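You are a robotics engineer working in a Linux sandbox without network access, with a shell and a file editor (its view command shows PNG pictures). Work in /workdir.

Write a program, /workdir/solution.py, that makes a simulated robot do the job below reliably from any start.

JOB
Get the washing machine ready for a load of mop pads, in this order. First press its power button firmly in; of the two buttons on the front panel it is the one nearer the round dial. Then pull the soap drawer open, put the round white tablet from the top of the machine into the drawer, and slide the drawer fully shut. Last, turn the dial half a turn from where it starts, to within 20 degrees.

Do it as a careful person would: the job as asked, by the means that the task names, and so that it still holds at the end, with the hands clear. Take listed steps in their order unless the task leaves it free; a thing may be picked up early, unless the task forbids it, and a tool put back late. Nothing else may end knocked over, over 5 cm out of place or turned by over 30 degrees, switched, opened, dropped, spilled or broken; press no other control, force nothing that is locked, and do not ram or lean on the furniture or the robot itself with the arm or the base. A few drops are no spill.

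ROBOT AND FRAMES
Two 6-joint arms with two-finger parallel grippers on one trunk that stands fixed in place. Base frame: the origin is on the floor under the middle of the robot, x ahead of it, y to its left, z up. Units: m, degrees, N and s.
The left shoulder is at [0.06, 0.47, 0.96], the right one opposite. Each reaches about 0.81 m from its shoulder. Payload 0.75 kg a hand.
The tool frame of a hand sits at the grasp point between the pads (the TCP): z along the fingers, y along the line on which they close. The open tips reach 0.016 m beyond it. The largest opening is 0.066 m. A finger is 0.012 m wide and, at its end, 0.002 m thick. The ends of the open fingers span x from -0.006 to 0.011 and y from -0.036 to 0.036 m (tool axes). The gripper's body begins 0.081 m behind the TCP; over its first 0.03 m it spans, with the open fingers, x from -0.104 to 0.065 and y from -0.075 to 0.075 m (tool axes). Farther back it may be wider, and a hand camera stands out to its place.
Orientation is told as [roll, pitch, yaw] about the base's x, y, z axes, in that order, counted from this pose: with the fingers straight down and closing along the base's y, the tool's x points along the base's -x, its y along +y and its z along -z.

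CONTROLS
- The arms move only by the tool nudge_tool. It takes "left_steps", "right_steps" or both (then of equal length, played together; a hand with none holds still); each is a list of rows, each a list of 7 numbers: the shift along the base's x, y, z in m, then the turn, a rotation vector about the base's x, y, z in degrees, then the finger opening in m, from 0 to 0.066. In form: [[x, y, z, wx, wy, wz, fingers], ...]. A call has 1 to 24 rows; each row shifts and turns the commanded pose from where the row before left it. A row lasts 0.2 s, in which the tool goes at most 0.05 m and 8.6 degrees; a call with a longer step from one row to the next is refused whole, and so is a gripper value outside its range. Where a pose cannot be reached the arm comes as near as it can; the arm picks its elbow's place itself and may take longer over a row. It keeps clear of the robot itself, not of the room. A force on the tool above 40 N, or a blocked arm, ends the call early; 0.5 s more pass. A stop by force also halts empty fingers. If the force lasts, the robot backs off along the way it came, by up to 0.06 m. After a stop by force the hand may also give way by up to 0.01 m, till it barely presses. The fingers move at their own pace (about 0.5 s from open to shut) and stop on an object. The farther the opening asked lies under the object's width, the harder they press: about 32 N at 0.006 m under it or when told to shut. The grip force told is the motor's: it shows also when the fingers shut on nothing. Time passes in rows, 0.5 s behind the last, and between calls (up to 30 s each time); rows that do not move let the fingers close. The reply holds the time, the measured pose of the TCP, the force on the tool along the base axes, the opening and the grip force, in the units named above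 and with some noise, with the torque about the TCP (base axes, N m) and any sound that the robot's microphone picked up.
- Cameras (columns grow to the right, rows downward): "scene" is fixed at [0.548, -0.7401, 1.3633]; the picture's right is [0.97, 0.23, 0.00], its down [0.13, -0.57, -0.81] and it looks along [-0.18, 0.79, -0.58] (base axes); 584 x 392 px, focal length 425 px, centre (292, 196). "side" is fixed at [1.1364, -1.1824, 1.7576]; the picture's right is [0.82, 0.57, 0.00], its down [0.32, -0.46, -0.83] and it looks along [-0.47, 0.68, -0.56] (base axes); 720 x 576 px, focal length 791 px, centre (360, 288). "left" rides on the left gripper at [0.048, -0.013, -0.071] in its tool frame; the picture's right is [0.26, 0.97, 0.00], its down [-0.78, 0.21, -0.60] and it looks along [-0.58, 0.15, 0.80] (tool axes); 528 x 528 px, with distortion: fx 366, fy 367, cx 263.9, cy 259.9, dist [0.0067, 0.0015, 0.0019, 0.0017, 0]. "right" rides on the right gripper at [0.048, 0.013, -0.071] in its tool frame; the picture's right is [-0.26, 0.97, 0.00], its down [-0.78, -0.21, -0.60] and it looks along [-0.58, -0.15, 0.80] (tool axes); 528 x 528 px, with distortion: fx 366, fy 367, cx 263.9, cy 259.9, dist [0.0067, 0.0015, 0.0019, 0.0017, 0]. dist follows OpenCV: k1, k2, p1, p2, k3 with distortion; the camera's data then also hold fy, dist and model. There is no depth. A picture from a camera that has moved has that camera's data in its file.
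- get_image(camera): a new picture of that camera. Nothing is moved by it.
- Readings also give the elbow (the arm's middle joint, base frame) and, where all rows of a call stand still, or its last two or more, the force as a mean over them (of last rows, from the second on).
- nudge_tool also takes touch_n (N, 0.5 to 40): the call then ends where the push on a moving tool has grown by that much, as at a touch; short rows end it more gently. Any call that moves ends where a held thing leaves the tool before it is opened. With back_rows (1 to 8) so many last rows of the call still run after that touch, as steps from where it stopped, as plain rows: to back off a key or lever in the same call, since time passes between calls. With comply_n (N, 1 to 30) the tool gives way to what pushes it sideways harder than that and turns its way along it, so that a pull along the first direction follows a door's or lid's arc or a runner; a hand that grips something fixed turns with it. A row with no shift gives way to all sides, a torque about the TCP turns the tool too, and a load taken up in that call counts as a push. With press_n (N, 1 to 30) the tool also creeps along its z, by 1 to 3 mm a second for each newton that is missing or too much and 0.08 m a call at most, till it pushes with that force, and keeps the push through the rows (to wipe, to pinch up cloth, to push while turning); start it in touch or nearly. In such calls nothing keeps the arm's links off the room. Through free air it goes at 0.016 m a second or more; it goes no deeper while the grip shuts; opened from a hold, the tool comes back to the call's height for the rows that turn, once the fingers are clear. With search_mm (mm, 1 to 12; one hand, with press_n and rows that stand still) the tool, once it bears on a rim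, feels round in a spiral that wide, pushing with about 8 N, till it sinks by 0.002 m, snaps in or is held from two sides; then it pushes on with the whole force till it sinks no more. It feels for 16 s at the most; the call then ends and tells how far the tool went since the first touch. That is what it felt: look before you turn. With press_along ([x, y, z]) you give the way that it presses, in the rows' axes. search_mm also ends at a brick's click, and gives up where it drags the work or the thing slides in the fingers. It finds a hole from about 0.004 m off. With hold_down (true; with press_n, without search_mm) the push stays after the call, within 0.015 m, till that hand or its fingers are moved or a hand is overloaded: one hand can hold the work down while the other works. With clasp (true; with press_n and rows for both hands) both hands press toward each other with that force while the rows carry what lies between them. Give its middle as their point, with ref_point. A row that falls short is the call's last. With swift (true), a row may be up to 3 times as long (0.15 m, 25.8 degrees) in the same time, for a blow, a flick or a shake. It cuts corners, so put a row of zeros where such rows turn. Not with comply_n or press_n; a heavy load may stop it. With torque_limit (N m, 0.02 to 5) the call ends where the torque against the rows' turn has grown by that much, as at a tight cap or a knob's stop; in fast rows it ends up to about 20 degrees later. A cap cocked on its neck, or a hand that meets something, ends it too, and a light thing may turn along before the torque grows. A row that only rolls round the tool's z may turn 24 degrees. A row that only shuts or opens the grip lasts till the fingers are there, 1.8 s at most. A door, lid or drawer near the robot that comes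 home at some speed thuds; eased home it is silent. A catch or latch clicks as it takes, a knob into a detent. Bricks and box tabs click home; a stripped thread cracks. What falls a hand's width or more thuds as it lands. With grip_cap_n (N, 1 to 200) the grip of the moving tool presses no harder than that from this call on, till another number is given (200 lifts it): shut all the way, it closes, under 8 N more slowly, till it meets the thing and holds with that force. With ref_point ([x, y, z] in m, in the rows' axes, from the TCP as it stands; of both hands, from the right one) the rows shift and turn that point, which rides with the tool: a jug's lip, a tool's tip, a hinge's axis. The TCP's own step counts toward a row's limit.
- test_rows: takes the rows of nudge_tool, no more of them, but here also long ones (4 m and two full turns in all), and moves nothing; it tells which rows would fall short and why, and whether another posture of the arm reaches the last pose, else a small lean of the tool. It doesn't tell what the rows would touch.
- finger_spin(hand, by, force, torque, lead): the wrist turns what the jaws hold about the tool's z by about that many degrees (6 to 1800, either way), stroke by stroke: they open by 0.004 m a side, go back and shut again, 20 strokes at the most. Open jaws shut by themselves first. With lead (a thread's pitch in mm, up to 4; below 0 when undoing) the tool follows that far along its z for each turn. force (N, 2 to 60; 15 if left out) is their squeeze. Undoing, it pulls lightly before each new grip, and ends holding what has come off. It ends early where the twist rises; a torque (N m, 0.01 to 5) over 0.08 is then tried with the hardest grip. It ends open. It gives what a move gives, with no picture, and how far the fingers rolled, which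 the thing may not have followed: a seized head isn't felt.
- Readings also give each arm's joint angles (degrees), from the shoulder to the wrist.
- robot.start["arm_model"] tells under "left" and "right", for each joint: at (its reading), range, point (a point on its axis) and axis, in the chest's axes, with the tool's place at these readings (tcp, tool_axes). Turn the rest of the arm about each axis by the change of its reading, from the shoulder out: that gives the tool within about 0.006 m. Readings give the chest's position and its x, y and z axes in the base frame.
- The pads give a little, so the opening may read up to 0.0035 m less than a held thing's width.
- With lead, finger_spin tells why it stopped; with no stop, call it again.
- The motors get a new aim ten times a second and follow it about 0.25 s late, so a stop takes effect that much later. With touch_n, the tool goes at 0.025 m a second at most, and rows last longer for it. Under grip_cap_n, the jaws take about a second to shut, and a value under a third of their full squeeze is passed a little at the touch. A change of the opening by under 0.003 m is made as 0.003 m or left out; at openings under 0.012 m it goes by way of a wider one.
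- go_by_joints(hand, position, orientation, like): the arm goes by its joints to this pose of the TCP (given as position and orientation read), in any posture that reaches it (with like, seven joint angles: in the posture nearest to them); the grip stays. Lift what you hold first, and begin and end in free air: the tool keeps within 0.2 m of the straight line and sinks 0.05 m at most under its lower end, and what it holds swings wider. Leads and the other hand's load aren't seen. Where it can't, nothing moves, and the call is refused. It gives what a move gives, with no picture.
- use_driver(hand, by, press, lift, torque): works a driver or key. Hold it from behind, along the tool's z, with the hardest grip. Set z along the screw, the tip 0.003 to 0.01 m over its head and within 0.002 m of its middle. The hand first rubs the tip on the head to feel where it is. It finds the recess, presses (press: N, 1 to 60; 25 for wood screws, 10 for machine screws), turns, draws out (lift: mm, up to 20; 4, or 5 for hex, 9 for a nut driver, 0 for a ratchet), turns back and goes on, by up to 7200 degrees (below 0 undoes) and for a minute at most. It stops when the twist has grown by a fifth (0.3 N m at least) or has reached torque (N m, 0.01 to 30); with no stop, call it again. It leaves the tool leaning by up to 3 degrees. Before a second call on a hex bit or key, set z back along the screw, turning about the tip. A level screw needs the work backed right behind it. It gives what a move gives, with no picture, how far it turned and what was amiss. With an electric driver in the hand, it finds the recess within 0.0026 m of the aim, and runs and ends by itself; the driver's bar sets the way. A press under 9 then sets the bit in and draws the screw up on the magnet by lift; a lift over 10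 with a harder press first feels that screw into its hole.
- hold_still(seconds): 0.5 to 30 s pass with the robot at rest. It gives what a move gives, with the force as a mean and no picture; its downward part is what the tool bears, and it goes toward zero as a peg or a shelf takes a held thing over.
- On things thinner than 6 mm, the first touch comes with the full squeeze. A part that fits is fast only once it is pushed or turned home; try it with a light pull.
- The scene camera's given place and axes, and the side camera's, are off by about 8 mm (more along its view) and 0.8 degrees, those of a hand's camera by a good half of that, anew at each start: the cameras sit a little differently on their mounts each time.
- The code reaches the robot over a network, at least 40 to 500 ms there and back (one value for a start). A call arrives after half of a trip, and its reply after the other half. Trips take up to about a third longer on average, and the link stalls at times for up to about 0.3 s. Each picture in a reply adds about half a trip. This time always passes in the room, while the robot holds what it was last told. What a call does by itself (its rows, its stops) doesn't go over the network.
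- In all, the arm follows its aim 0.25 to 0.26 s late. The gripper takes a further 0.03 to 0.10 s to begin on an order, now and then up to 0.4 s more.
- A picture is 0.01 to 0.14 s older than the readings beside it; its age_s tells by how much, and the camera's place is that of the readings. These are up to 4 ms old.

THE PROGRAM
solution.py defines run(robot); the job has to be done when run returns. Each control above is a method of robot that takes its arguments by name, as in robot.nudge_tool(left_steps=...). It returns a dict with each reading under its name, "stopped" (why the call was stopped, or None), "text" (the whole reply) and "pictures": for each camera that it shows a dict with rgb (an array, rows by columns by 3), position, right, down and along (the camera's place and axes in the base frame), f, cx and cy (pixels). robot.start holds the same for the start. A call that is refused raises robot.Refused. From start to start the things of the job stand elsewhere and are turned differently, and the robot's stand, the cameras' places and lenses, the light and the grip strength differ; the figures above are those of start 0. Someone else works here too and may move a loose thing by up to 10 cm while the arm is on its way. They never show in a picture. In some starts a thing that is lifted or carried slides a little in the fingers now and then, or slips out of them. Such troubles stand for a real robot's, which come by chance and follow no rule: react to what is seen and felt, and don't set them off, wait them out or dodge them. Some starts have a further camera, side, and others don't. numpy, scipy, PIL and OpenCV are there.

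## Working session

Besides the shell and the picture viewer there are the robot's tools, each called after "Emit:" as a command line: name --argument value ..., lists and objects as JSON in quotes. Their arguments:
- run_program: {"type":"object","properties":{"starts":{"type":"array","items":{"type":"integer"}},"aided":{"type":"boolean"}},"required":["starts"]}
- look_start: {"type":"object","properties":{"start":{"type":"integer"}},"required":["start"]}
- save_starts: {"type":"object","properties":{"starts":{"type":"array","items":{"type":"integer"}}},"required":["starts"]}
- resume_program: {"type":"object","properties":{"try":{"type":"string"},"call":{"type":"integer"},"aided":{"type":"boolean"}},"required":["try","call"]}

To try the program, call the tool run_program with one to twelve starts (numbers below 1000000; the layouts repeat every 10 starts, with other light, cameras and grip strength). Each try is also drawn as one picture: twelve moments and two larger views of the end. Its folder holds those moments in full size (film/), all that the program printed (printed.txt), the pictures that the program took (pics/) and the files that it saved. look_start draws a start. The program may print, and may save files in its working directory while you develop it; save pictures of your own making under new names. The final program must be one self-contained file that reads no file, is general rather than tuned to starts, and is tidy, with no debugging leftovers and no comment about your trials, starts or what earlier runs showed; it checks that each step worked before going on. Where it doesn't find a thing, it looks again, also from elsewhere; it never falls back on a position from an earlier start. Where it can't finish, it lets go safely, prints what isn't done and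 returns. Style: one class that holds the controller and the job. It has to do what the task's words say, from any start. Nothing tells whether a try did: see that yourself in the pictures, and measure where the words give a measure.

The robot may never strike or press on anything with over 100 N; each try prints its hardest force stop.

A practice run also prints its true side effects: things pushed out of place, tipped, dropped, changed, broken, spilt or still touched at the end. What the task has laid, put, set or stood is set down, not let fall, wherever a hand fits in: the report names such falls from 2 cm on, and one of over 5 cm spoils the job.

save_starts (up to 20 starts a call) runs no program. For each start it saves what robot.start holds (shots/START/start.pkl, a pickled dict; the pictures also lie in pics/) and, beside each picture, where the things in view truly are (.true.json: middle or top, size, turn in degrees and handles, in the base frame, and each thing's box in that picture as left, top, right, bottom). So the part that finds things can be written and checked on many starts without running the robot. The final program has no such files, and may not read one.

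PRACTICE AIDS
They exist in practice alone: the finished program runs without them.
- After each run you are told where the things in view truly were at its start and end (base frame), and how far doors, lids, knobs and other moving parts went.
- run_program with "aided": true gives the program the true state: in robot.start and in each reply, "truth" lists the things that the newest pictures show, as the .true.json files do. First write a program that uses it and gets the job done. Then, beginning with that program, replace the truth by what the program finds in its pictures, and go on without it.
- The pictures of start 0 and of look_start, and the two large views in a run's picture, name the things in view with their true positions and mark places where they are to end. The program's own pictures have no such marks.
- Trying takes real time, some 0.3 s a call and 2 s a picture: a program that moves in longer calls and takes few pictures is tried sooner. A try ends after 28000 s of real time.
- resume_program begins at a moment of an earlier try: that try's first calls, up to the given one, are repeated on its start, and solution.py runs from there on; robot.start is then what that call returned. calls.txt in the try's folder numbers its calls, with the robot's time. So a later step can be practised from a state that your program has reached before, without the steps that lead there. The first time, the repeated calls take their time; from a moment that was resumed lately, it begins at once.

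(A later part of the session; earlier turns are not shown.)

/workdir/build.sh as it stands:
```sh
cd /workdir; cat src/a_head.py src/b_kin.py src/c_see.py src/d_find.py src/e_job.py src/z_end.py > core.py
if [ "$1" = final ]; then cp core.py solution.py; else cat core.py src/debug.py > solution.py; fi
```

```bash
cd /workdir && cat src/debug.py; cat smoke.py; cat ed.py
```

```text
# ---------------- development hooks ----------------
import copy, pickle, time, traceback
np.set_printoptions(precision=3, suppress=True, linewidth=220)
_LOG, _SNAP, _DEPTH, _TRUTH, _VOTES = [], [], [0], {}, []


def _log(*a):
    _LOG.append("  " * _DEPTH[0] + " ".join(str(x) for x in a))


def _ang(T):
    z = T[:3, 2]; yaw = np.degrees(np.arctan2(-z[0], z[1])); pitch = np.degrees(-np.arcsin(np.clip(z[2], -1, 1)))
    return "[%s y%.0f p%.0f r%.0f]" % ((T[:3, 3] * 1000).round(1), yaw, pitch, spin_of(attitude(yaw, pitch, 0).T @ T[:3, :3])[2])


def _short(x):
    if isinstance(x, np.ndarray) and x.shape == (4, 4): return _ang(x)
    if isinstance(x, np.ndarray): return str(x) if x.size < 10 else "arr"
    if isinstance(x, Bag) and hasattr(x, "rgb"): return "view%s" % getattr(x, "n", "")
    if isinstance(x, Bag) and hasattr(x, "path"):
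        k = min(2, len(x.path) - 1)
        return "plan(%s b%d ease%.2f worth%.2f %s q%s)" % (x.hand, x.bend, x.ease, x.worth, _ang(x.path[k]), x.q[k].round(0))
    if isinstance(x, Bag): return "bag"
    if isinstance(x, (list, tuple)) and len(x) > 4: return "list%d" % len(x)
    if isinstance(x, (list, tuple)): return "(" + ",".join(_short(y) for y in x) + ")"
    if isinstance(x, dict): return "dict"
    if isinstance(x, float): return "%.4f" % x
    return str(x)


def _wrap(name, nested=True, after=None):
    f = getattr(WasherJob, name, None)
    if f is None: return
    def g(self, *a, **k):
        head = name + "(" + ", ".join(_short(x) for x in (a if len(a) < 5 else a[:1] + a[-1:])) + ")"
        if nested: _log(head, "t=%.0f" % self.reading["clock"]); _DEPTH[0] += 1
        try: r = f(self, *a, **k)
        finally:
            if nested: _DEPTH[0] -= 1
        extra = after(self, r, *a) if after else ""
        if not nested: _log(head, "->", _short(r), extra)
        elif r is not None or extra: _log("=", _short(r), extra)
        return r
    setattr(WasherJob, name, g)


def _state(self, r, hand, *a):
    F = self.machine[:3, :3].T @ self.reading[hand + "_contact_force"]
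    return "at %s F%s w%.4f %s %s #%d" % (_ang(self.true_pose(hand)), F.round(1), self.width(hand), self.reading["stopped"] or "", self.reading.get("heard") or "", _CALLS[0])


_fit = WasherJob.fit
def _fit2(self, view, *a):
    view.fit = _fit(self, view, *a); return view.fit
WasherJob.fit = _fit2


def _reg(self, r, view):
    f = view.fit; s = "none" if f is None else "share %.2f len %.0f ch %s %s" % (f.share, f.length, f.change[:3].round(1), (f.change[3:] * 1000).round(1))
    if view.camera in HANDS: s += " err %s %s" % (self.arms[view.camera].error[:6].round(1), (self.arms[view.camera].error[6:] * 1000).round(0))
    im = view.rgb.copy(); im[~view.free] = im[~view.free] * 0.7 + np.array([0, 0, 70])
    seen = self.sight(view, self.machine_model(), view.pose)
    good = self.nearest_edge(view, seen, 2)[1] if len(seen.which) else []
    for a, b in zip(good, seen.at): cv2.circle(im, tuple(int(round(q)) for q in b), 1, (0, 200, 0) if a else (255, 0, 0), -1)
    cv2.putText(im, "%s %s" % (view.n, r), (5, 20), 0, 0.6, (255, 255, 0), 2)
    cv2.imwrite("ov_%03d.jpg" % view.n, im[..., ::-1])
    return s


def _mark(self, view, best, axis, tag):
    im = view.rgb.copy(); B = np.linalg.inv(view.pose)
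    for k in (-1, 1):
        for a in self.pixels(view, carried(B, self.ring(best.middle + k * 0.0092 * axis, axis, 0.0194, 0, 48)[:, :3])):
            cv2.circle(im, tuple(int(round(q)) for q in np.clip(a, -99, 999)), 1, (0, 200, 0), -1)
    cv2.putText(im, "%s tablet %.2f" % (view.n, best.score), (5, 20), 0, 0.6, (255, 255, 0), 2)
    cv2.imwrite("ov_%03dt.jpg" % view.n, im[..., ::-1])


_measure = WasherJob.measure_tablet
def _measure2(self, view, guess, axis, *a):
    best = _measure(self, view, guess, axis, *a); _VOTES.append((view.camera, round(float(best.score), 2), (best.middle * 1000).round(1)))
    if a[1:]: _log("measure_tablet", view.n, best.middle * 1000, "from", guess * 1000, "%.2f" % best.score)
    if view.camera in HANDS and best.score > getattr(view, "top", 0.6 if not a[1:] else -9):
        view.top = best.score; _mark(self, view, best, axis, "")
    return best
WasherJob.measure_tablet = _measure2


_view = WasherJob.view
def _view2(self, camera, picture=None):
    picture = picture or self.robot.get_image(camera=camera)["pictures"][camera]
    v = _view(self, camera, picture); v.n = len(_SNAP)
    pic = dict(picture); pic["rgb"] = cv2.imencode(".png", np.ascontiguousarray(picture["rgb"], np.uint8))[1].tobytes()
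    _SNAP.append(dict(camera=camera, picture=pic, reading={k: x for k, x in self.reading.items() if k not in ("pictures", "truth", "arm_model")},
                      state=copy.deepcopy({k: x for k, x in vars(self).items() if k not in ("robot", "reading", "random")}), truth=copy.deepcopy(_TRUTH)))
    if "laundry tablet" in _TRUTH and _TRUTH.get("fresh"):
        B = np.linalg.inv(self.machine); t = _TRUTH["laundry tablet"]
        _log("   truth", v.n, "tablet", (carried(B, np.array(t["centre"])) * 1000).round(0), t["tilt"],
             [_TRUTH.get("washing machine " + n, {}).get("now") for n in ("power button", "soap drawer", "program dial")])
    return v
WasherJob.view = _view2

def _votes(*a):
    v = sorted(_VOTES, key=lambda v: -v[1])[:4]; _VOTES.clear(); return " ".join("%s %s %s;" % x for x in v)


for _n in ("glide", "grip"): _wrap(_n, False, _state)
_wrap("go_by_joints", False, lambda s, r, hand, goal: _state(s, r, hand) + " dq%s" % (s.joints(hand) - goal).round(1))
_wrap("register", False, _reg)
_wrap("spot_tablet", False, _votes)
for _n in ("measure_drawer", "display_is_lit", "pointer_angle", "find_mount", "plan_power", "plan_pull", "plan_push", "plan_tablet", "plan_stroke"): _wrap(_n, False)
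_wrap("fit_stand", False, lambda s, r, *a: "%s share %.2f worth %.1f" % (r.stand, r.share, r.worth))


def _trace(name):
    f = getattr(WasherJob, name)
    def g(self, *a):
        try: return f(self, *a)
        except Exception:
            _log(traceback.format_exc()); raise
    setattr(WasherJob, name, g)


for _n in ("find_machine", "press_power", "open_drawer", "load_tablet", "shut_drawer", "turn_dial", "clear_hands"): _trace(_n)
for _n in ("find_machine", "survey_lid", "press_power", "open_drawer", "pull_drawer", "check_drawer", "shut_drawer", "find_tablet", "sight_tablet", "pick_tablet",
           "hand_over", "carry", "set_down", "tablet_is_in_drawer", "load_tablet", "turn_dial", "clear_hands", "press", "close_in", "go_to", "look_at", "put_back"): _wrap(_n)
_CALLS = [0]


class _Spy:
    def __init__(self, robot):
        self._r, self.start, self.Refused = robot, robot.start, robot.Refused
        self._truth(robot.start)

    def _truth(self, reply):
        _TRUTH["fresh"] = False
        for t in reply.get("truth") or []:
            _TRUTH[t["name"]] = t
            if t["name"] == "laundry tablet": _TRUTH["fresh"] = True

    def __getattr__(self, name):
        f = getattr(self._r, name)
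        def g(**k):
            _CALLS[0] += 1
            try: r = f(**k)
            except self._r.Refused as e:
                _log("REFUSED", name, str(e)[:300]); raise
            self._truth(r)
            if r.get("heard") and "click" not in str(r["heard"]): _log("HEARD", r["heard"]); print("heard", r["heard"], "#%d" % _CALLS[0])
            if r.get("stopped"): _log("STOPPED", r["stopped"]); print("stopped", str(r["stopped"])[:100], "#%d" % _CALLS[0])
            if "out of reach" in r["text"]: _log("REACH", r["text"][:300])
            return r
        return g


def run(robot):
    t = time.process_time()
    job = WasherJob(_Spy(robot))
    try:
        job.run()
    except Exception:
        print(traceback.format_exc()[-900:])
    finally:
        print("calls", _CALLS[0], "views", len(_SNAP), "clock %.0f cpu %.0f" % (job.reading["clock"], time.process_time() - t))
        open("log.txt", "w").write("\n".join(_LOG) + "\n")
        pickle.dump(_SNAP, open("snap.pkl", "wb"))
import os,pickle,sys
sys.path.insert(0,'/workdir'); os.chdir('/tmp/smoke')
import solution as S
from types import SimpleNamespace as Bag
d=pickle.load(open('/workdir/shots/6/start.pkl','rb')); j=S.WasherJob(Bag(start=d)); j.find_machine(); print('\n'.join(getattr(S,'_LOG',[]))[:2500], j.machine, j.tablet)
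def sub(p,a,b,n=1):
    p='src/'+p; s=open(p).read(); assert a in s,(p,a); open(p,'w').write(s.replace(a,b) if n==0 else s.replace(a,b,n))
def between(p,a,b,new):
    p='src/'+p; s=open(p).read(); i=s.index(a); k=s.index(b,i) if b else len(s); open(p,'w').write(s[:i]+new+s[k:])
```

```bash
cd /workdir && cat dry.py dry2.py; nproc; mkdir -p /tmp/smoke; sh build.sh; timeout 300 python smoke.py | tail -8
```

```text
"""Kinematic dry run of the whole job with perfect perception: tests the planners."""
import sys,time,pickle,numpy as np,core as S
from core import *
from types import SimpleNamespace as Bag
np.set_printoptions(precision=3,suppress=True,linewidth=200)
D=pickle.load(open('/workdir/shots/0/start.pkl','rb'))
class Refused(Exception): pass
class Dry(S.WasherJob):
    def __init__(s,stand,tab,tray,seed):
        st={k:v for k,v in D.items() if k!='pictures'}; st['pictures']={}
        super().__init__(Bag(start=st,Refused=Refused)); s.reading=dict(st,stopped=None,text='')
        r=s.r=np.random.default_rng(seed); s.random=np.random.default_rng(seed+1)
        s.machine=s.stand(*stand); s.T=np.r_[tab,0.86]; s.tray=tray; s.out=0; s.dial=0; s.on=False; s.hold={h:None for h in HANDS}
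        s.low=9; s.notes=[]; s.calls=0; s.nstrokes=0; s.worst=0; s.vias=0; s.where='lid'
        for h in HANDS:
            s.arms[h].error=r.normal(size=9)*np.array([.4,.4,.5,2.2,2,2.5,.003,.005,.003]); s.put(h,s.joints(h))
    def put(s,h,q):
        before=s.true_pose(h)
        s.reading[h+'_joint angles']=np.insert(q,2,0); T=s.forward(h,q); s.reading[h+'_position']=T[:3,3]
        s.reading[h+'_orientation']=Rotation.from_matrix(T[:3,:3]@FINGERS_DOWN).as_euler('xyz',degrees=True)
        now=s.true_pose(h)
        if s.hold[h]=='handle': s.out+=before[1,3]-now[1,3]
        if s.hold[h]=='dial': s.dial+=difference(before,now)[1]
        if s.hold[h]=='tablet': s.T=carried(now@np.linalg.inv(before),s.T)
    def send(s,h,aims):
        s.calls+=1
        for a in aims:
            q=a+np.mean(s.lag(h,a),axis=0)
            if ((q<JOINT_LOW-1)|(q>JOINT_HIGH+1)).any(): s.notes.append('limit %s %s'%(s.step,q.round(0)))
        return True
    def glide(s,h,*goals,step=.015,free=True):
        q,here=s.joints(h),s.true_pose(h); bend=np.sign(q[4]); qs=[]
        for g in goals:
            for t in line(here,g,step,5):
                w=s.solve(h,t,bend)
                if w is None or np.abs(w-q).max()>45: s.notes.append('glide fails in '+s.step); return False
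                q=w; qs.append(q)
            here=g
        s.calls+=1
        for q in qs:
            if ((q<JOINT_LOW)|(q>JOINT_HIGH)).any(): s.notes.append('limit %s %s'%(s.step,q.round(0))); return False
            s.put(h,q)
        return True
    def go_by_joints(s,h,goal):
        s.calls+=1; s.put(h,goal+s.r.normal(size=6)*.3); return True
    def route(s,h,goal,direct=True):
        t=time.time(); w=super().route(h,goal,direct); s.worst=max(s.worst,time.time()-t); s.vias=max(s.vias,len(w)); return w
    def grip(s,h,o):
        s.arms[h].opening=o; p=s.true_pose(h)[:3,3]; s.hold[h]=None; w=o
        if o==0:
            if np.linalg.norm(p-s.T)<.025: s.hold[h],w='tablet',.038
            elif np.linalg.norm(p-DIAL)<.02: s.hold[h],w='dial',.051; s.nstrokes+=1
            elif abs(p[2]-HANDLE_Z)<.01 and p[0]<-.1 and abs(p[1]+s.out+.02)<.02: s.hold[h],w='handle',.022
        s.reading[h+'_gripper_width']=w; return w
    def press(s,h,touch,beyond):
        s.settle(h,shifted(touch,-.012*Y)); ok=s.glide(h,shifted(touch,.005*Y))
        if ok and touch[0,3]>0: s.on=True
        elif ok: s.out=0
    def find_machine(s): s.survey_lid(0)
    def survey_lid(s,v): s.tablet=s.T.copy() if s.T[2]>.8 else None
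    def view(s,c,p=None): return None
    def find_grain(s,*a): pass
    def register(s,v): return True
    def spot_tablet(s,v,floor,*a): return s.T.copy() if abs(s.T[2]-floor-.01)<.02 else None
    def measure_tablet(s,*a): return Bag(middle=s.T.copy(),score=1)
    def measure_drawer(s,v): return s.out
    def display_is_lit(s,v): return s.on
    def pointer_angle(s,v): return s.dial+s.r.normal()*3
    def go(s):
        for s.step in ('find_machine','press_power','open_drawer','load_tablet','shut_drawer','turn_dial','clear_hands'):
            try: getattr(s,s.step)()
            except RuntimeError as e: return 'FAIL %s: %s'%(s.step,e)
        return 'ok'
def one(a):
    stand,tab,tray,seed=a; j=Dry(stand,tab,tray,seed); t=time.time(); r=j.go()
    return r,'%s tab%s seed %d: %s strokes %d calls %d route %.1fs vias %d cpu %.0f %s'%(np.array(stand),np.array(tab),seed,r,j.nstrokes,j.calls,j.worst,j.vias,time.time()-t,sorted(set(j.notes))[:3] or '')
if __name__=='__main__':
    from multiprocessing import Pool
    A,B,C=(.573,-.127,-45),(.609,-.091,-45),(.666,-.045,-90)
    lay=[(A,(-.212,.117)),(A,(.134,.048)),(B,(.056,.022)),(A,(.074,.037)),(A,(.017,.021)),(B,(-.146,.148)),(A,(-.137,.337)),(A,(-.256,.067)),(C,(.17,.025)),(A,(-.19,.175))]
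    n,move=int(sys.argv[1]),float(sys.argv[2]); r=np.random.default_rng(int(sys.argv[3])); jobs=[]
    for k in range(n):
        st,tab=lay[k%10] if len(sys.argv)<5 else lay[int(sys.argv[4])]
        a=r.random()*6.283; tab=np.clip(np.array(tab)+move*np.array([np.cos(a),np.sin(a)]),(-.275,.022),(.275,.5))
        jobs.append((tuple(np.array(st)+r.normal(size=3)*[.005,.005,.5]),tab,None,k))
    res=Pool(2).map(one,jobs,1)
    for ok,line_ in res:
        if ok!='ok' or '[\'' in line_ or n<=10: print(line_)
    print(sum(ok=='ok' for ok,_ in res),'of',n)
from dry import *
from multiprocessing import Pool
jobs=[];names=[]
for head in (45,30,15,0,-15,-30,-45):
    for x in np.arange(-.795,.8,.15):
        for y in np.arange(-.216,-.72,-.05):
            yaw=-90+head; R=spin(yaw*Z)[:2,:2]; p=-R@[x,y]
            M=S.WasherJob.stand(*p,yaw); sh=np.array([[.06,.47,.96],[.06,-.47,.96]])
            far=lambda q:np.linalg.norm(sh-carried(M,np.array(q)),axis=1).min()
            if max(far(DIAL),far(BUTTON),far((-.186,-.024,.754)),far((-.186,-.21,.754)),far((-.227,-.09,.75)))>.755: continue
            if carried(M,np.array([-.186,-.224,.75]))[0]<.33 or carried(M,np.array([(-.3,0,0),(.3,0,0),(-.3,-.2,0)]))[:,0].min()<.25: continue
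            c=[(far((tx,.06,.86)),tx) for tx in (.2,.1,0,-.1,-.2)]
            tx=min(c,key=lambda i:abs(i[0]-.68))[1]
            jobs.append(((*p,yaw),(tx,.06),None,0)); names.append((head,round(float(x),3),round(float(y),3)))
res=Pool(2).map(one,jobs,1)
for n,(ok,l) in zip(names,res):
    if ok!='ok' or "['" in l: print(n,l[l.index('tab'):].replace(' seed 0','').replace('no arm can reach','NR').split(' strokes')[0],l[l.index("['"):] if "['" in l else '')
print('ok:',[n for n,(ok,l) in zip(names,res) if ok=='ok'],len(res))
2
    register(view0) -> True share 0.91 len 2135 ch [ 0.3 -0.3  0.4] [-2.1  2.3 -2.6]
    register(view1) -> True share 0.85 len 1373 ch [-1.1  1.7  1.8] [ 3.1 -4.3  2.6] err [-0.4  0.  -0.   1.3  1.5 -2. ] [ 3. -3.  1.]
    register(view2) -> True share 0.76 len 477 ch [ 4.8 -1.6 -0.9] [ 0.4 10.3  1.5] err [ 0.1 -0.4 -0.3 -5.  -0.3 -0.9] [-1.  0.  1.]
    register(view3) -> True share 0.94 len 653 ch [-0.2  0.2 -0.4] [-2.5 -1.9 -2.7]
    spot_tablet((view0,view1,view2,view3), 0.8500, (-0.3000,0), (0.3000,0.5520)) -> [-0.138  0.354  0.859] side 1.31 [-139.9  339.3  858.7]; left 1.2 [-137.5  353.9  859.4]; scene 1.06 [-136.3  337.9  860.8]; left 0.48 [164.5 325.7 860.2]; [[ 0.703  0.711  0.     0.572]
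 [-0.711  0.703  0.    -0.132]
 [ 0.     0.     1.     0.   ]
 [ 0.     0.     0.     1.   ]] [-0.138  0.354  0.859]
```

Emit:
run_program --starts '[28,29,33,34,35,37,38,30,31,32,36,39]'

```text
start 28: the program ran to its end; ended at 374 s after 236 calls; force stops 0; side effects: none; picture: runs/014_start28/film.png
truly, at the start (base frame, m): washing machine soap drawer middle [0.747, 0.135, 0.77], slid to 0.0 (shut 0.0, open 0.2); laundry tablet middle [0.692, -0.215, 0.86], turned -149.0 degrees; washing machine program dial middle [0.656, -0.045, 0.776], turned to -0.0 degrees (shut 0.0, open 315.0)
truly, at the end (base frame, m): washing machine soap drawer middle [0.747, 0.135, 0.77], slid to -0.0 (shut 0.0, open 0.2); laundry tablet middle [0.763, 0.169, 0.751], turned -30.0 degrees; washing machine program dial middle [0.656, -0.045, 0.776], turned to 179.8 degrees (shut 0.0, open 315.0)
truly, parts that move: washing machine soap drawer slides from 0 (shut) to 200 (open) mm: 0 at the start, 0 to 188.4 on the way, -0 at the end; washing machine program dial turns from 0 (shut) to 315 (open) degrees: -0 at the start, -0 to 182.1 on the way, 179.8 at the end; washing machine start button slides from 0 (shut) to 2 (open) mm: -0 at the start, -0 to -0 on the way, -0 at the end; washing machine door turns from 0 (shut) to 130 (open) degrees: 0 at the start, 0 to 0 on the way, 0 at the end; washing machine power button slides from 0 (shut) to 2 (open) mm: -0 at the start, -0 to 2 on the way, -0 at the end
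Done: find the machine.
Done: press the power button.
Done: open the soap drawer.
Done: put the tablet into the drawer.
Done: shut the drawer.
Done: turn the dial half a turn.
calls 236 views 43 clock 374 cpu 34

start 29: the program ran to its end; ended at 238 s after 150 calls; force stops 0; side effects: none; picture: runs/014_start29/film.png
truly, at the start (base frame, m): washing machine power button middle [0.681, -0.238, 0.76], slid to -0.0 (shut 0.0, open 0.002); washing machine soap drawer middle [0.503, 0.059, 0.77], slid to 0.0 (shut 0.0, open 0.2); laundry tablet middle [0.563, 0.13, 0.86], turned -155.0 degrees; washing machine program dial middle [0.566, -0.134, 0.776], turned to -0.0 degrees (shut 0.0, open 315.0)
truly, at the end (base frame, m): washing machine power button middle [0.681, -0.238, 0.76], slid to -0.0 (shut 0.0, open 0.002); washing machine soap drawer middle [0.503, 0.059, 0.77], slid to -0.0 (shut 0.0, open 0.2); laundry tablet middle [0.486, 0.092, 0.751], turned 91.0 degrees; washing machine program dial middle [0.566, -0.134, 0.776], turned to 179.8 degrees (shut 0.0, open 315.0)
truly, parts that move: washing machine power button slides from 0 (shut) to 2 (open) mm: -0 at the start, -0 to 2 on the way, -0 at the end; washing machine soap drawer slides from 0 (shut) to 200 (open) mm: 0 at the start, 0 to 187.3 on the way, -0 at the end; washing machine program dial turns from 0 (shut) to 315 (open) degrees: -0 at the start, -0 to 179.8 on the way, 179.8 at the end; washing machine start button slides from 0 (shut) to 2 (open) mm: -0 at the start, -0 to -0 on the way, -0 at the end; washing machine door turns from 0 (shut) to 130 (open) degrees: 0 at the start, 0 to 0 on the way, 0 at the end
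Done: find the machine.
Done: press the power button.
Done: open the soap drawer.
Done: put the tablet into the drawer.
Done: shut the drawer.
Done: turn the dial half a turn.
calls 150 views 31 clock 238 cpu 22

start 33: the program ran to its end; ended at 220 s after 139 calls; force stops 0; side effects: none; picture: runs/014_start33/film.png
truly, at the start (base frame, m): washing machine power button middle [0.681, -0.238, 0.76], slid to -0.0 (shut 0.0, open 0.002); washing machine soap drawer middle [0.503, 0.059, 0.77], slid to 0.0 (shut 0.0, open 0.2); laundry tablet middle [0.656, -0.152, 0.86], turned -57.0 degrees; washing machine program dial middle [0.566, -0.134, 0.776], turned to -0.0 degrees (shut 0.0, open 315.0)
truly, at the end (base frame, m): washing machine power button middle [0.681, -0.238, 0.76], slid to -0.0 (shut 0.0, open 0.002); washing machine soap drawer middle [0.503, 0.059, 0.77], slid to -0.0 (shut 0.0, open 0.2); laundry tablet middle [0.484, 0.101, 0.751], turned -120.0 degrees; washing machine program dial middle [0.566, -0.134, 0.776], turned to 179.4 degrees (shut 0.0, open 315.0)
truly, parts that move: washing machine power button slides from 0 (shut) to 2 (open) mm: -0 at the start, -0 to 2 on the way, -0 at the end; washing machine soap drawer slides from 0 (shut) to 200 (open) mm: 0 at the start, 0 to 186.8 on the way, -0 at the end; washing machine program dial turns from 0 (shut) to 315 (open) degrees: -0 at the start, -0 to 179.4 on the way, 179.4 at the end; washing machine start button slides from 0 (shut) to 2 (open) mm: -0 at the start, -0 to -0 on the way, -0 at the end; washing machine door turns from 0 (shut) to 130 (open) degrees: 0 at the start, 0 to 0 on the way, 0 at the end
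Done: find the machine.
Done: press the power button.
Done: open the soap drawer.
Done: put the tablet into the drawer.
Done: shut the drawer.
Done: turn the dial half a turn.
calls 139 views 25 clock 220 cpu 19

start 34: the program ran to its end; ended at 221 s after 143 calls; force stops 1, the hardest at 40 N; side effects: none; picture: runs/014_start34/film.png
truly, at the start (base frame, m): washing machine power button middle [0.681, -0.238, 0.76], slid to -0.0 (shut 0.0, open 0.002); washing machine soap drawer middle [0.503, 0.058, 0.77], slid to 0.0 (shut 0.0, open 0.2); laundry tablet middle [0.603, -0.124, 0.86], turned 54.0 degrees; washing machine program dial middle [0.566, -0.134, 0.776], turned to -0.0 degrees (shut 0.0, open 315.0)
truly, at the end (base frame, m): washing machine power button middle [0.681, -0.238, 0.76], slid to -0.0 (shut 0.0, open 0.002); washing machine soap drawer middle [0.503, 0.058, 0.77], slid to -0.0 (shut 0.0, open 0.2); laundry tablet middle [0.482, 0.095, 0.751], turned -24.0 degrees; washing machine program dial middle [0.566, -0.134, 0.776], turned to 179.5 degrees (shut 0.0, open 315.0)
truly, parts that move: washing machine power button slides from 0 (shut) to 2 (open) mm: -0 at the start, -0 to 2 on the way, -0 at the end; washing machine soap drawer slides from 0 (shut) to 200 (open) mm: 0 at the start, 0 to 186.3 on the way, -0 at the end; washing machine program dial turns from 0 (shut) to 315 (open) degrees: -0 at the start, -0 to 179.5 on the way, 179.5 at the end; washing machine start button slides from 0 (shut) to 2 (open) mm: -0 at the start, -0 to -0 on the way, -0 at the end; washing machine door turns from 0 (shut) to 130 (open) degrees: 0 at the start, 0 to 0 on the way, 0 at the end
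Done: find the machine.
Done: press the power button.
Done: open the soap drawer.
Done: put the tablet into the drawer.
stopped stopped in row 2 (right hand): the force on the tool passed its limit at 40 N (the readings are from #115
Done: shut the drawer.
Done: turn the dial half a turn.
calls 143 views 31 clock 221 cpu 21

start 35: the program ran to its end; ended at 202 s after 136 calls; force stops 0; side effects: none; picture: runs/014_start35/film.png
truly, at the start (base frame, m): washing machine power button middle [0.717, -0.202, 0.76], slid to -0.0 (shut 0.0, open 0.002); washing machine soap drawer middle [0.539, 0.094, 0.77], slid to 0.0 (shut 0.0, open 0.2); laundry tablet middle [0.612, 0.115, 0.86], turned 121.0 degrees; washing machine program dial middle [0.601, -0.099, 0.776], turned to -0.0 degrees (shut 0.0, open 315.0)
truly, at the end (base frame, m): washing machine power button middle [0.717, -0.202, 0.76], slid to -0.0 (shut 0.0, open 0.002); washing machine soap drawer middle [0.539, 0.094, 0.77], slid to -0.0 (shut 0.0, open 0.2); laundry tablet middle [0.517, 0.13, 0.751], turned 138.0 degrees; washing machine program dial middle [0.601, -0.099, 0.776], turned to 179.4 degrees (shut 0.0, open 315.0)
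truly, parts that move: washing machine power button slides from 0 (shut) to 2 (open) mm: -0 at the start, -0 to 2 on the way, -0 at the end; washing machine soap drawer slides from 0 (shut) to 200 (open) mm: 0 at the start, 0 to 186 on the way, -0 at the end; washing machine program dial turns from 0 (shut) to 315 (open) degrees: -0 at the start, -0 to 179.4 on the way, 179.4 at the end; washing machine start button slides from 0 (shut) to 2 (open) mm: -0 at the start, -0 to -0 on the way, -0 at the end; washing machine door turns from 0 (shut) to 130 (open) degrees: 0 at the start, 0 to 0 on the way, 0 at the end
Done: find the machine.
Done: press the power button.
Done: open the soap drawer.
Done: put the tablet into the drawer.
Done: shut the drawer.
Done: turn the dial half a turn.
calls 136 views 25 clock 202 cpu 18

start 37: the program ran to its end; ended at 208 s after 142 calls; force stops 0; side effects: none; picture: runs/014_start37/film.png
truly, at the start (base frame, m): washing machine power button middle [0.681, -0.238, 0.76], slid to -0.0 (shut 0.0, open 0.002); washing machine soap drawer middle [0.503, 0.058, 0.77], slid to 0.0 (shut 0.0, open 0.2); laundry tablet middle [0.441, 0.105, 0.86], turned 170.0 degrees; washing machine program dial middle [0.566, -0.134, 0.776], turned to -0.0 degrees (shut 0.0, open 315.0); tablet tray middle [0.681, 0.026, 0.862], turned -135.0 degrees
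truly, at the end (base frame, m): washing machine power button middle [0.681, -0.238, 0.76], slid to -0.0 (shut 0.0, open 0.002); washing machine soap drawer middle [0.503, 0.058, 0.77], slid to -0.0 (shut 0.0, open 0.2); laundry tablet middle [0.485, 0.097, 0.751], turned 80.0 degrees; washing machine program dial middle [0.566, -0.134, 0.776], turned to 179.4 degrees (shut 0.0, open 315.0)
truly, parts that move: washing machine power button slides from 0 (shut) to 2 (open) mm: -0 at the start, -0 to 2 on the way, -0 at the end; washing machine soap drawer slides from 0 (shut) to 200 (open) mm: 0 at the start, 0 to 187.2 on the way, -0 at the end; washing machine program dial turns from 0 (shut) to 315 (open) degrees: -0 at the start, -0 to 179.4 on the way, 179.4 at the end; washing machine start button slides from 0 (shut) to 2 (open) mm: -0 at the start, -0 to -0 on the way, -0 at the end; washing machine door turns from 0 (shut) to 130 (open) degrees: 0 at the start, 0 to 0 on the way, 0 at the end
Done: find the machine.
Done: press the power button.
Done: open the soap drawer.
Done: put the tablet into the drawer.
Done: shut the drawer.
Done: turn the dial half a turn.
calls 142 views 25 clock 208 cpu 21

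start 38: the program ran to its end; ended at 342 s after 238 calls; force stops 0; side effects: none; picture: runs/014_start38/film.png
truly, at the start (base frame, m): washing machine power button middle [0.664, -0.2, 0.76], slid to -0.0 (shut 0.0, open 0.002); washing machine soap drawer middle [0.747, 0.135, 0.77], slid to 0.0 (shut 0.0, open 0.2); laundry tablet middle [0.692, -0.215, 0.86], turned -149.0 degrees; washing machine program dial middle [0.656, -0.045, 0.776], turned to -0.0 degrees (shut 0.0, open 315.0)
truly, at the end (base frame, m): washing machine power button middle [0.664, -0.2, 0.76], slid to -0.0 (shut 0.0, open 0.002); washing machine soap drawer middle [0.747, 0.135, 0.77], slid to -0.0 (shut 0.0, open 0.2); laundry tablet middle [0.763, 0.169, 0.751], turned -27.0 degrees; washing machine program dial middle [0.656, -0.045, 0.776], turned to 179.5 degrees (shut 0.0, open 315.0)
truly, parts that move: washing machine power button slides from 0 (shut) to 2 (open) mm: -0 at the start, -0 to 2 on the way, -0 at the end; washing machine soap drawer slides from 0 (shut) to 200 (open) mm: 0 at the start, 0 to 188 on the way, -0 at the end; washing machine program dial turns from 0 (shut) to 315 (open) degrees: -0 at the start, -0 to 182.7 on the way, 179.5 at the end; washing machine start button slides from 0 (shut) to 2 (open) mm: -0 at the start, -0 to -0 on the way, -0 at the end; washing machine door turns from 0 (shut) to 130 (open) degrees: 0 at the start, 0 to 0 on the way, 0 at the end
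Done: find the machine.
Done: press the power button.
Done: open the soap drawer.
Done: put the tablet into the drawer.
Done: shut the drawer.
Done: turn the dial half a turn.
calls 238 views 45 clock 341 cpu 40

start 30: the program ran to its end; ended at 201 s after 140 calls; force stops 0; side effects: none; picture: runs/014_start30/film.png
truly, at the start (base frame, m): washing machine power button middle [0.681, -0.238, 0.76], slid to -0.0 (shut 0.0, open 0.002); washing machine soap drawer middle [0.503, 0.059, 0.77], slid to 0.0 (shut 0.0, open 0.2); laundry tablet middle [0.506, 0.108, 0.86], turned 102.0 degrees; washing machine program dial middle [0.566, -0.134, 0.776], turned to -0.0 degrees (shut 0.0, open 315.0); tablet tray middle [0.668, 0.039, 0.862], turned -135.0 degrees
truly, at the end (base frame, m): washing machine soap drawer middle [0.503, 0.059, 0.77], slid to -0.0 (shut 0.0, open 0.2); laundry tablet middle [0.486, 0.1, 0.751], turned -34.0 degrees; washing machine program dial middle [0.566, -0.134, 0.776], turned to 179.3 degrees (shut 0.0, open 315.0)
truly, parts that move: washing machine power button slides from 0 (shut) to 2 (open) mm: -0 at the start, -0 to 2 on the way, -0 at the end; washing machine soap drawer slides from 0 (shut) to 200 (open) mm: 0 at the start, 0 to 187.5 on the way, -0 at the end; washing machine program dial turns from 0 (shut) to 315 (open) degrees: -0 at the start, -0 to 179.3 on the way, 179.3 at the end; washing machine start button slides from 0 (shut) to 2 (open) mm: -0 at the start, -0 to -0 on the way, -0 at the end; washing machine door turns from 0 (shut) to 130 (open) degrees: 0 at the start, 0 to 0 on the way, 0 at the end
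Done: find the machine.
Done: press the power button.
Done: open the soap drawer.
Done: put the tablet into the drawer.
Done: shut the drawer.
Done: turn the dial half a turn.
calls 140 views 25 clock 201 cpu 20

start 31: the program ran to its end; ended at 229 s after 134 calls; force stops 0; side effects: none; picture: runs/014_start31/film.png
truly, at the start (base frame, m): washing machine power button middle [0.681, -0.238, 0.76], slid to -0.0 (shut 0.0, open 0.002); washing machine soap drawer middle [0.503, 0.058, 0.77], slid to 0.0 (shut 0.0, open 0.2); laundry tablet middle [0.707, -0.187, 0.86], turned 64.0 degrees; washing machine program dial middle [0.566, -0.134, 0.776], turned to -0.0 degrees (shut 0.0, open 315.0)
truly, at the end (base frame, m): washing machine soap drawer middle [0.503, 0.058, 0.77], slid to -0.0 (shut 0.0, open 0.2); laundry tablet middle [0.484, 0.098, 0.751], turned 4.0 degrees; washing machine program dial middle [0.566, -0.134, 0.776], turned to 179.4 degrees (shut 0.0, open 315.0)
truly, parts that move: washing machine power button slides from 0 (shut) to 2 (open) mm: -0 at the start, -0 to 2 on the way, -0 at the end; washing machine soap drawer slides from 0 (shut) to 200 (open) mm: 0 at the start, 0 to 186.4 on the way, -0 at the end; washing machine program dial turns from 0 (shut) to 315 (open) degrees: -0 at the start, -0 to 179.4 on the way, 179.4 at the end; washing machine start button slides from 0 (shut) to 2 (open) mm: -0 at the start, -0 to -0 on the way, -0 at the end; washing machine door turns from 0 (shut) to 130 (open) degrees: 0 at the start, 0 to 0 on the way, 0 at the end
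Done: find the machine.
Done: press the power button.
Done: open the soap drawer.
Done: put the tablet into the drawer.
Done: shut the drawer.
Done: turn the dial half a turn.
calls 134 views 25 clock 229 cpu 20

start 32: the program ran to its end; ended at 255 s after 136 calls; force stops 0; side effects: none; picture: runs/014_start32/film.png
truly, at the start (base frame, m): washing machine power button middle [0.717, -0.202, 0.76], slid to -0.0 (shut 0.0, open 0.002); washing machine soap drawer middle [0.539, 0.094, 0.77], slid to 0.0 (shut 0.0, open 0.2); laundry tablet middle [0.668, -0.115, 0.86], turned 176.0 degrees; washing machine program dial middle [0.602, -0.098, 0.776], turned to -0.0 degrees (shut 0.0, open 315.0)
truly, at the end (base frame, m): washing machine power button middle [0.717, -0.202, 0.76], slid to -0.0 (shut 0.0, open 0.002); washing machine soap drawer middle [0.539, 0.094, 0.77], slid to -0.0 (shut 0.0, open 0.2); laundry tablet middle [0.525, 0.133, 0.751], turned -87.0 degrees; washing machine program dial middle [0.602, -0.098, 0.776], turned to 180.3 degrees (shut 0.0, open 315.0)
truly, parts that move: washing machine power button slides from 0 (shut) to 2 (open) mm: -0 at the start, -0 to 2 on the way, -0 at the end; washing machine soap drawer slides from 0 (shut) to 200 (open) mm: 0 at the start, 0 to 188.1 on the way, -0 at the end; washing machine program dial turns from 0 (shut) to 315 (open) degrees: -0 at the start, -0 to 180.3 on the way, 180.3 at the end; washing machine start button slides from 0 (shut) to 2 (open) mm: -0 at the start, -0 to -0 on the way, -0 at the end; washing machine door turns from 0 (shut) to 130 (open) degrees: 0 at the start, 0 to 0 on the way, 0 at the end
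Done: find the machine.
Done: press the power button.
Done: open the soap drawer.
Done: put the tablet into the drawer.
Done: shut the drawer.
Done: turn the dial half a turn.
calls 136 views 25 clock 254 cpu 19

start 36: the program ran to its end; ended at 197 s after 132 calls; force stops 0; side effects: none; picture: runs/014_start36/film.png
truly, at the start (base frame, m): washing machine power button middle [0.681, -0.238, 0.76], slid to -0.0 (shut 0.0, open 0.002); washing machine soap drawer middle [0.503, 0.058, 0.77], slid to 0.0 (shut 0.0, open 0.2); laundry tablet middle [0.719, 0.207, 0.86], turned -167.0 degrees; washing machine program dial middle [0.566, -0.134, 0.776], turned to -0.0 degrees (shut 0.0, open 315.0)
truly, at the end (base frame, m): washing machine power button middle [0.681, -0.238, 0.76], slid to -0.0 (shut 0.0, open 0.002); washing machine soap drawer middle [0.503, 0.058, 0.77], slid to -0.0 (shut 0.0, open 0.2); laundry tablet middle [0.483, 0.097, 0.751], turned 165.0 degrees; washing machine program dial middle [0.566, -0.134, 0.776], turned to 180.3 degrees (shut 0.0, open 315.0)
truly, parts that move: washing machine power button slides from 0 (shut) to 2 (open) mm: -0 at the start, -0 to 2 on the way, -0 at the end; washing machine soap drawer slides from 0 (shut) to 200 (open) mm: 0 at the start, 0 to 187.2 on the way, -0 at the end; washing machine program dial turns from 0 (shut) to 315 (open) degrees: -0 at the start, -0 to 180.3 on the way, 180.3 at the end; washing machine start button slides from 0 (shut) to 2 (open) mm: -0 at the start, -0 to -0 on the way, -0 at the end; washing machine door turns from 0 (shut) to 130 (open) degrees: 0 at the start, 0 to 0 on the way, 0 at the end
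Done: find the machine.
Done: press the power button.
Done: open the soap drawer.
Done: put the tablet into the drawer.
Done: shut the drawer.
Done: turn the dial half a turn.
calls 132 views 25 clock 197 cpu 20

start 39: the program ran to its end; ended at 216 s after 136 calls; force stops 0; side effects: none; picture: runs/014_start39/film.png
truly, at the start (base frame, m): washing machine power button middle [0.681, -0.238, 0.76], slid to -0.0 (shut 0.0, open 0.002); washing machine soap drawer middle [0.503, 0.059, 0.77], slid to 0.0 (shut 0.0, open 0.2); laundry tablet middle [0.563, 0.13, 0.86], turned -155.0 degrees; washing machine program dial middle [0.566, -0.134, 0.776], turned to -0.0 degrees (shut 0.0, open 315.0)
truly, at the end (base frame, m): washing machine power button middle [0.681, -0.238, 0.76], slid to -0.0 (shut 0.0, open 0.002); washing machine soap drawer middle [0.503, 0.059, 0.77], slid to -0.0 (shut 0.0, open 0.2); laundry tablet middle [0.484, 0.094, 0.751], turned -124.0 degrees; washing machine program dial middle [0.566, -0.134, 0.776], turned to 179.5 degrees (shut 0.0, open 315.0)
truly, parts that move: washing machine power button slides from 0 (shut) to 2 (open) mm: -0 at the start, -0 to 2 on the way, -0 at the end; washing machine soap drawer slides from 0 (shut) to 200 (open) mm: 0 at the start, 0 to 186.2 on the way, -0 at the end; washing machine program dial turns from 0 (shut) to 315 (open) degrees: -0 at the start, -0 to 179.5 on the way, 179.5 at the end; washing machine start button slides from 0 (shut) to 2 (open) mm: -0 at the start, -0 to -0 on the way, -0 at the end; washing machine door turns from 0 (shut) to 130 (open) degrees: 0 at the start, 0 to 0 on the way, 0 at the end
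Done: find the machine.
Done: press the power button.
Done: open the soap drawer.
Done: put the tablet into the drawer.
Done: shut the drawer.
Done: turn the dial half a turn.
calls 136 views 25 clock 216 cpu 21
```

View /workdir/runs/014_start34/film.png

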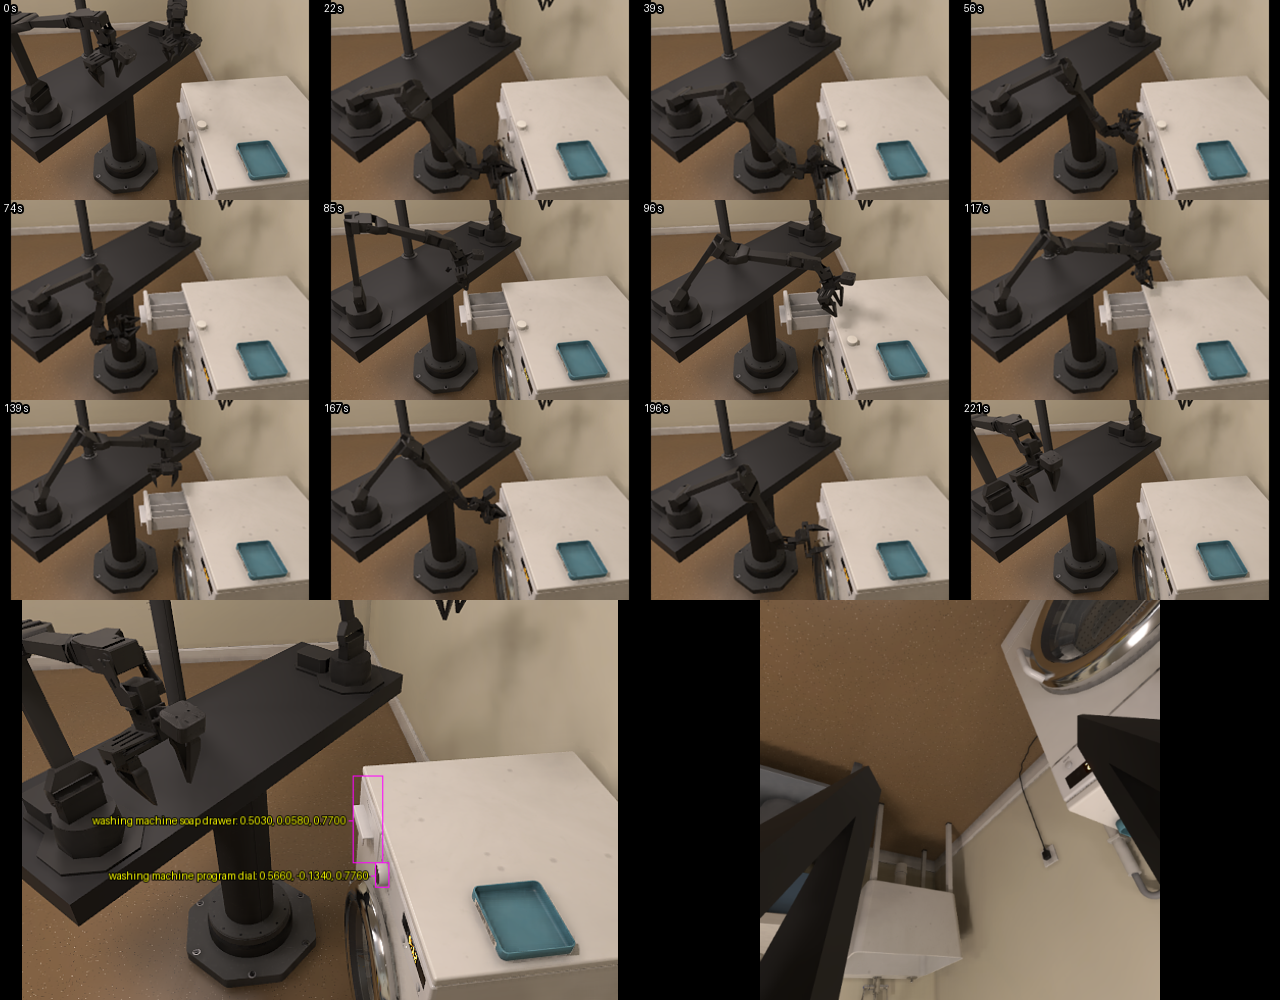

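```bash
cd /workdir && cp -r src src_v2 && sed -n '/^shut_drawer/,/^turn_dial/p' runs/014_start34/log.txt | cut -c1-220
```

```text
shut_drawer() t=142
  plan_push(0.1860) -> plan(right b-1 ease1.00 worth0.69 [[-120.   -15.3  806.5] y-0 p25 r0] q[ 44.  44. 102.  -3. -28.   2.]) 
  go_to(plan(right b-1 ease1.00 worth0.69 [[-120.   -15.3  806.5] y-0 p25 r0] q[ 44.  44. 102.  -3. -28.   2.])) t=142
    go_by_joints(right, [ 44.249   6.555 123.768 -17.497   3.348   3.968]) -> True at [[-123.2 -142.1  928.2] y-1 p41 r-13] F[ 0.2 13.4 -4. ] w0.0660   #96 dq[ 0.1  0.  -0.4  2.6  0.5 -2.9]
    go_by_joints(right, [ 40.342   5.196 152.383  -2.106 -41.047  -1.673]) -> True at [[-101.8 -232.4  898.6] y-3 p23 r-2] F[ 1.5 11.3 -7.6] w0.0660   #97 dq[-0.1 -0.1 -0.3 -0.6  0.   0.4]
    go_by_joints(right, [ 42.206  15.503 153.569  -3.979 -51.392   0.835]) -> True at [[-119.7 -239.2  859.1] y-0 p24 r-0] F[2.2 7.  6.7] w0.0660   #98 dq[ 0.1 -0.2 -0.3  0.2 -0.  -0.5]
  register(view25) -> True share 0.85 len 1362 ch [-0.1 -0.5 -0.2] [ 3.1  1.1 -0.2] err [ 0.1 -0.3  0.4  1.1 -2.7 -0.8] [-14.   1.   2.]
  grip(right, 0) -> 0.0000 at [[-117.6 -239.2  856.5] y-0 p25 r-0] F[-0.6  3.5  0.1] w0.0000   #100
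  glide(right, [[-120.  -221.3  806.5] y-0 p25 r0]) -> True at [[-119.4 -219.5  808.8] y-0 p25 r-0] F[ 1.  -6.   9.2] w0.0000   #101
  glide(right, [[-120.   -30.3  806.5] y-0 p25 r0]) -> True at [[-120.3  -30.3  804.5] y0 p25 r0] F[  0.1 -15.7   8.6] w0.0000   #103
  press(right, [[-120.   -15.3  806.5] y-0 p25 r0], 0.0160) t=160
    glide(right, [[-120.   -27.3  806.5] y-0 p25 r0]) -> True at [[-120.   -27.6  804.4] y0 p25 r0] F[  0.7 -16.5   7.3] w0.0000   #104
    glide(right, [[-120.   -25.3  806.5] y-0 p25 r0]) -> True at [[-120.4  -26.1  804.6] y0 p25 r0] F[  0.4 -16.4   4.4] w0.0000   #105
    glide(right, [[-120.   -24.1  806.5] y-0 p25 r0]) -> True at [[-120.1  -24.3  805.8] y-0 p25 r-0] F[  0.5 -15.    6. ] w0.0000   #106
    glide(right, [[-120.   -22.9  806.5] y-0 p25 r0]) -> True at [[-119.9  -22.9  804.9] y-0 p25 r-0] F[ -0.9 -15.3   7.9] w0.0000   #107
    glide(right, [[-120.   -21.7  806.5] y-0 p25 r0]) -> True at [[-119.7  -22.3  804.7] y-0 p25 r0] F[  0.4 -16.5   6.9] w0.0000   #108
    glide(right, [[-120.   -20.5  806.5] y-0 p25 r0]) -> True at [[-119.7  -21.4  804.7] y-0 p25 r0] F[  0.2 -15.2   7.1] w0.0000   #109
    glide(right, [[-120.   -19.3  806.5] y-0 p25 r0]) -> True at [[-119.4  -19.8  805.5] y-0 p25 r0] F[  0.7 -15.1   6.2] w0.0000   #110
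    glide(right, [[-120.   -18.1  806.5] y-0 p25 r0]) -> True at [[-119.6  -18.5  804.2] y-0 p25 r0] F[ -0.6 -13.9   8.3] w0.0000   #111
    glide(right, [[-120.   -16.9  806.5] y-0 p25 r0]) -> True at [[-119.   -17.5  804.3] y-0 p25 r-0] F[ 1.1 -5.8 -6.4] w0.0000  click #112
    glide(right, [[-120.   -15.7  806.5] y-0 p25 r0]) -> True at [[-119.1  -17.4  804.4] y-0 p25 r-0] F[ 0.5 -9.6 -5.8] w0.0000   #113
    glide(right, [[-120.   -14.5  806.5] y-0 p25 r0]) -> True at [[-119.   -17.2  804.3] y-0 p26 r-0] F[  0.6 -21.5  -3. ] w0.0000   #114
    STOPPED stopped in row 2 (right hand): the force on the tool passed its limit at 40 N (the readings are from after the stop); the commanded pose is now the measured one
    glide(right, [[-120.   -13.9  806.5] y-0 p25 r0]) -> False at [[-119.   -17.1  804. ] y-0 p25 r-0] F[-0.5 -9.6  3.1] w0.0016 stopped in row 2 (right hand): the force on the tool passed its limit at 40 N (the readings
  glide(right, [[-119.   -67.1  804. ] y-0 p25 r-0]) -> True at [[-117.8  -67.2  802. ] y-0 p25 r-0] F[  0.3  12.9 -11. ] w0.0000   #116
  check_drawer(right) t=176
    look_at(right, [-0.19 -0.01  0.8 ], the drawer) t=176
      go_to(plan(right b1 ease1.00 worth0.78 [[-190.   -91.5  932.4] y-0 p75 r0] q[53. 26. 79. -3. 62.  9.])) t=176
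        grip(right, 0.0660) -> 0.0660 at [[-116.6  -67.4  802.7] y-1 p25 r-1] F[1.6 2.9 0.6] w0.0660   #117
        go_by_joints(right, [ 41.103  31.154 113.057  -7.129  -7.949   4.145]) -> True at [[-95.3 -89.5 806.8] y-2 p44 r-1] F[ 1.1 -2.4 -8.7] w0.0660   #118 dq[-0.   0.  -0.2 -0.4 -0.1  0.5]
        go_by_joints(right, [52.643 26.326 78.996 -3.397 62.431  9.188]) -> True at [[-189.7  -91.5  933.2] y1 p75 r1] F[ 1.5 -2.1 -8.2] w0.0660   #120 dq[-0.1 -0.2  0.2  0.3 -0.1 -0.3]
      register(view26) -> True share 0.92 len 2026 ch [-0.  -0.  -0.3] [-1.1  1.   1.9] err [ 0.1 -0.3  0.2  1.1 -2.5 -0.5] [-15.   2.   2.]
    = view26 
    measure_drawer(view26) -> 0.0000 
turn_dial() t=183
```

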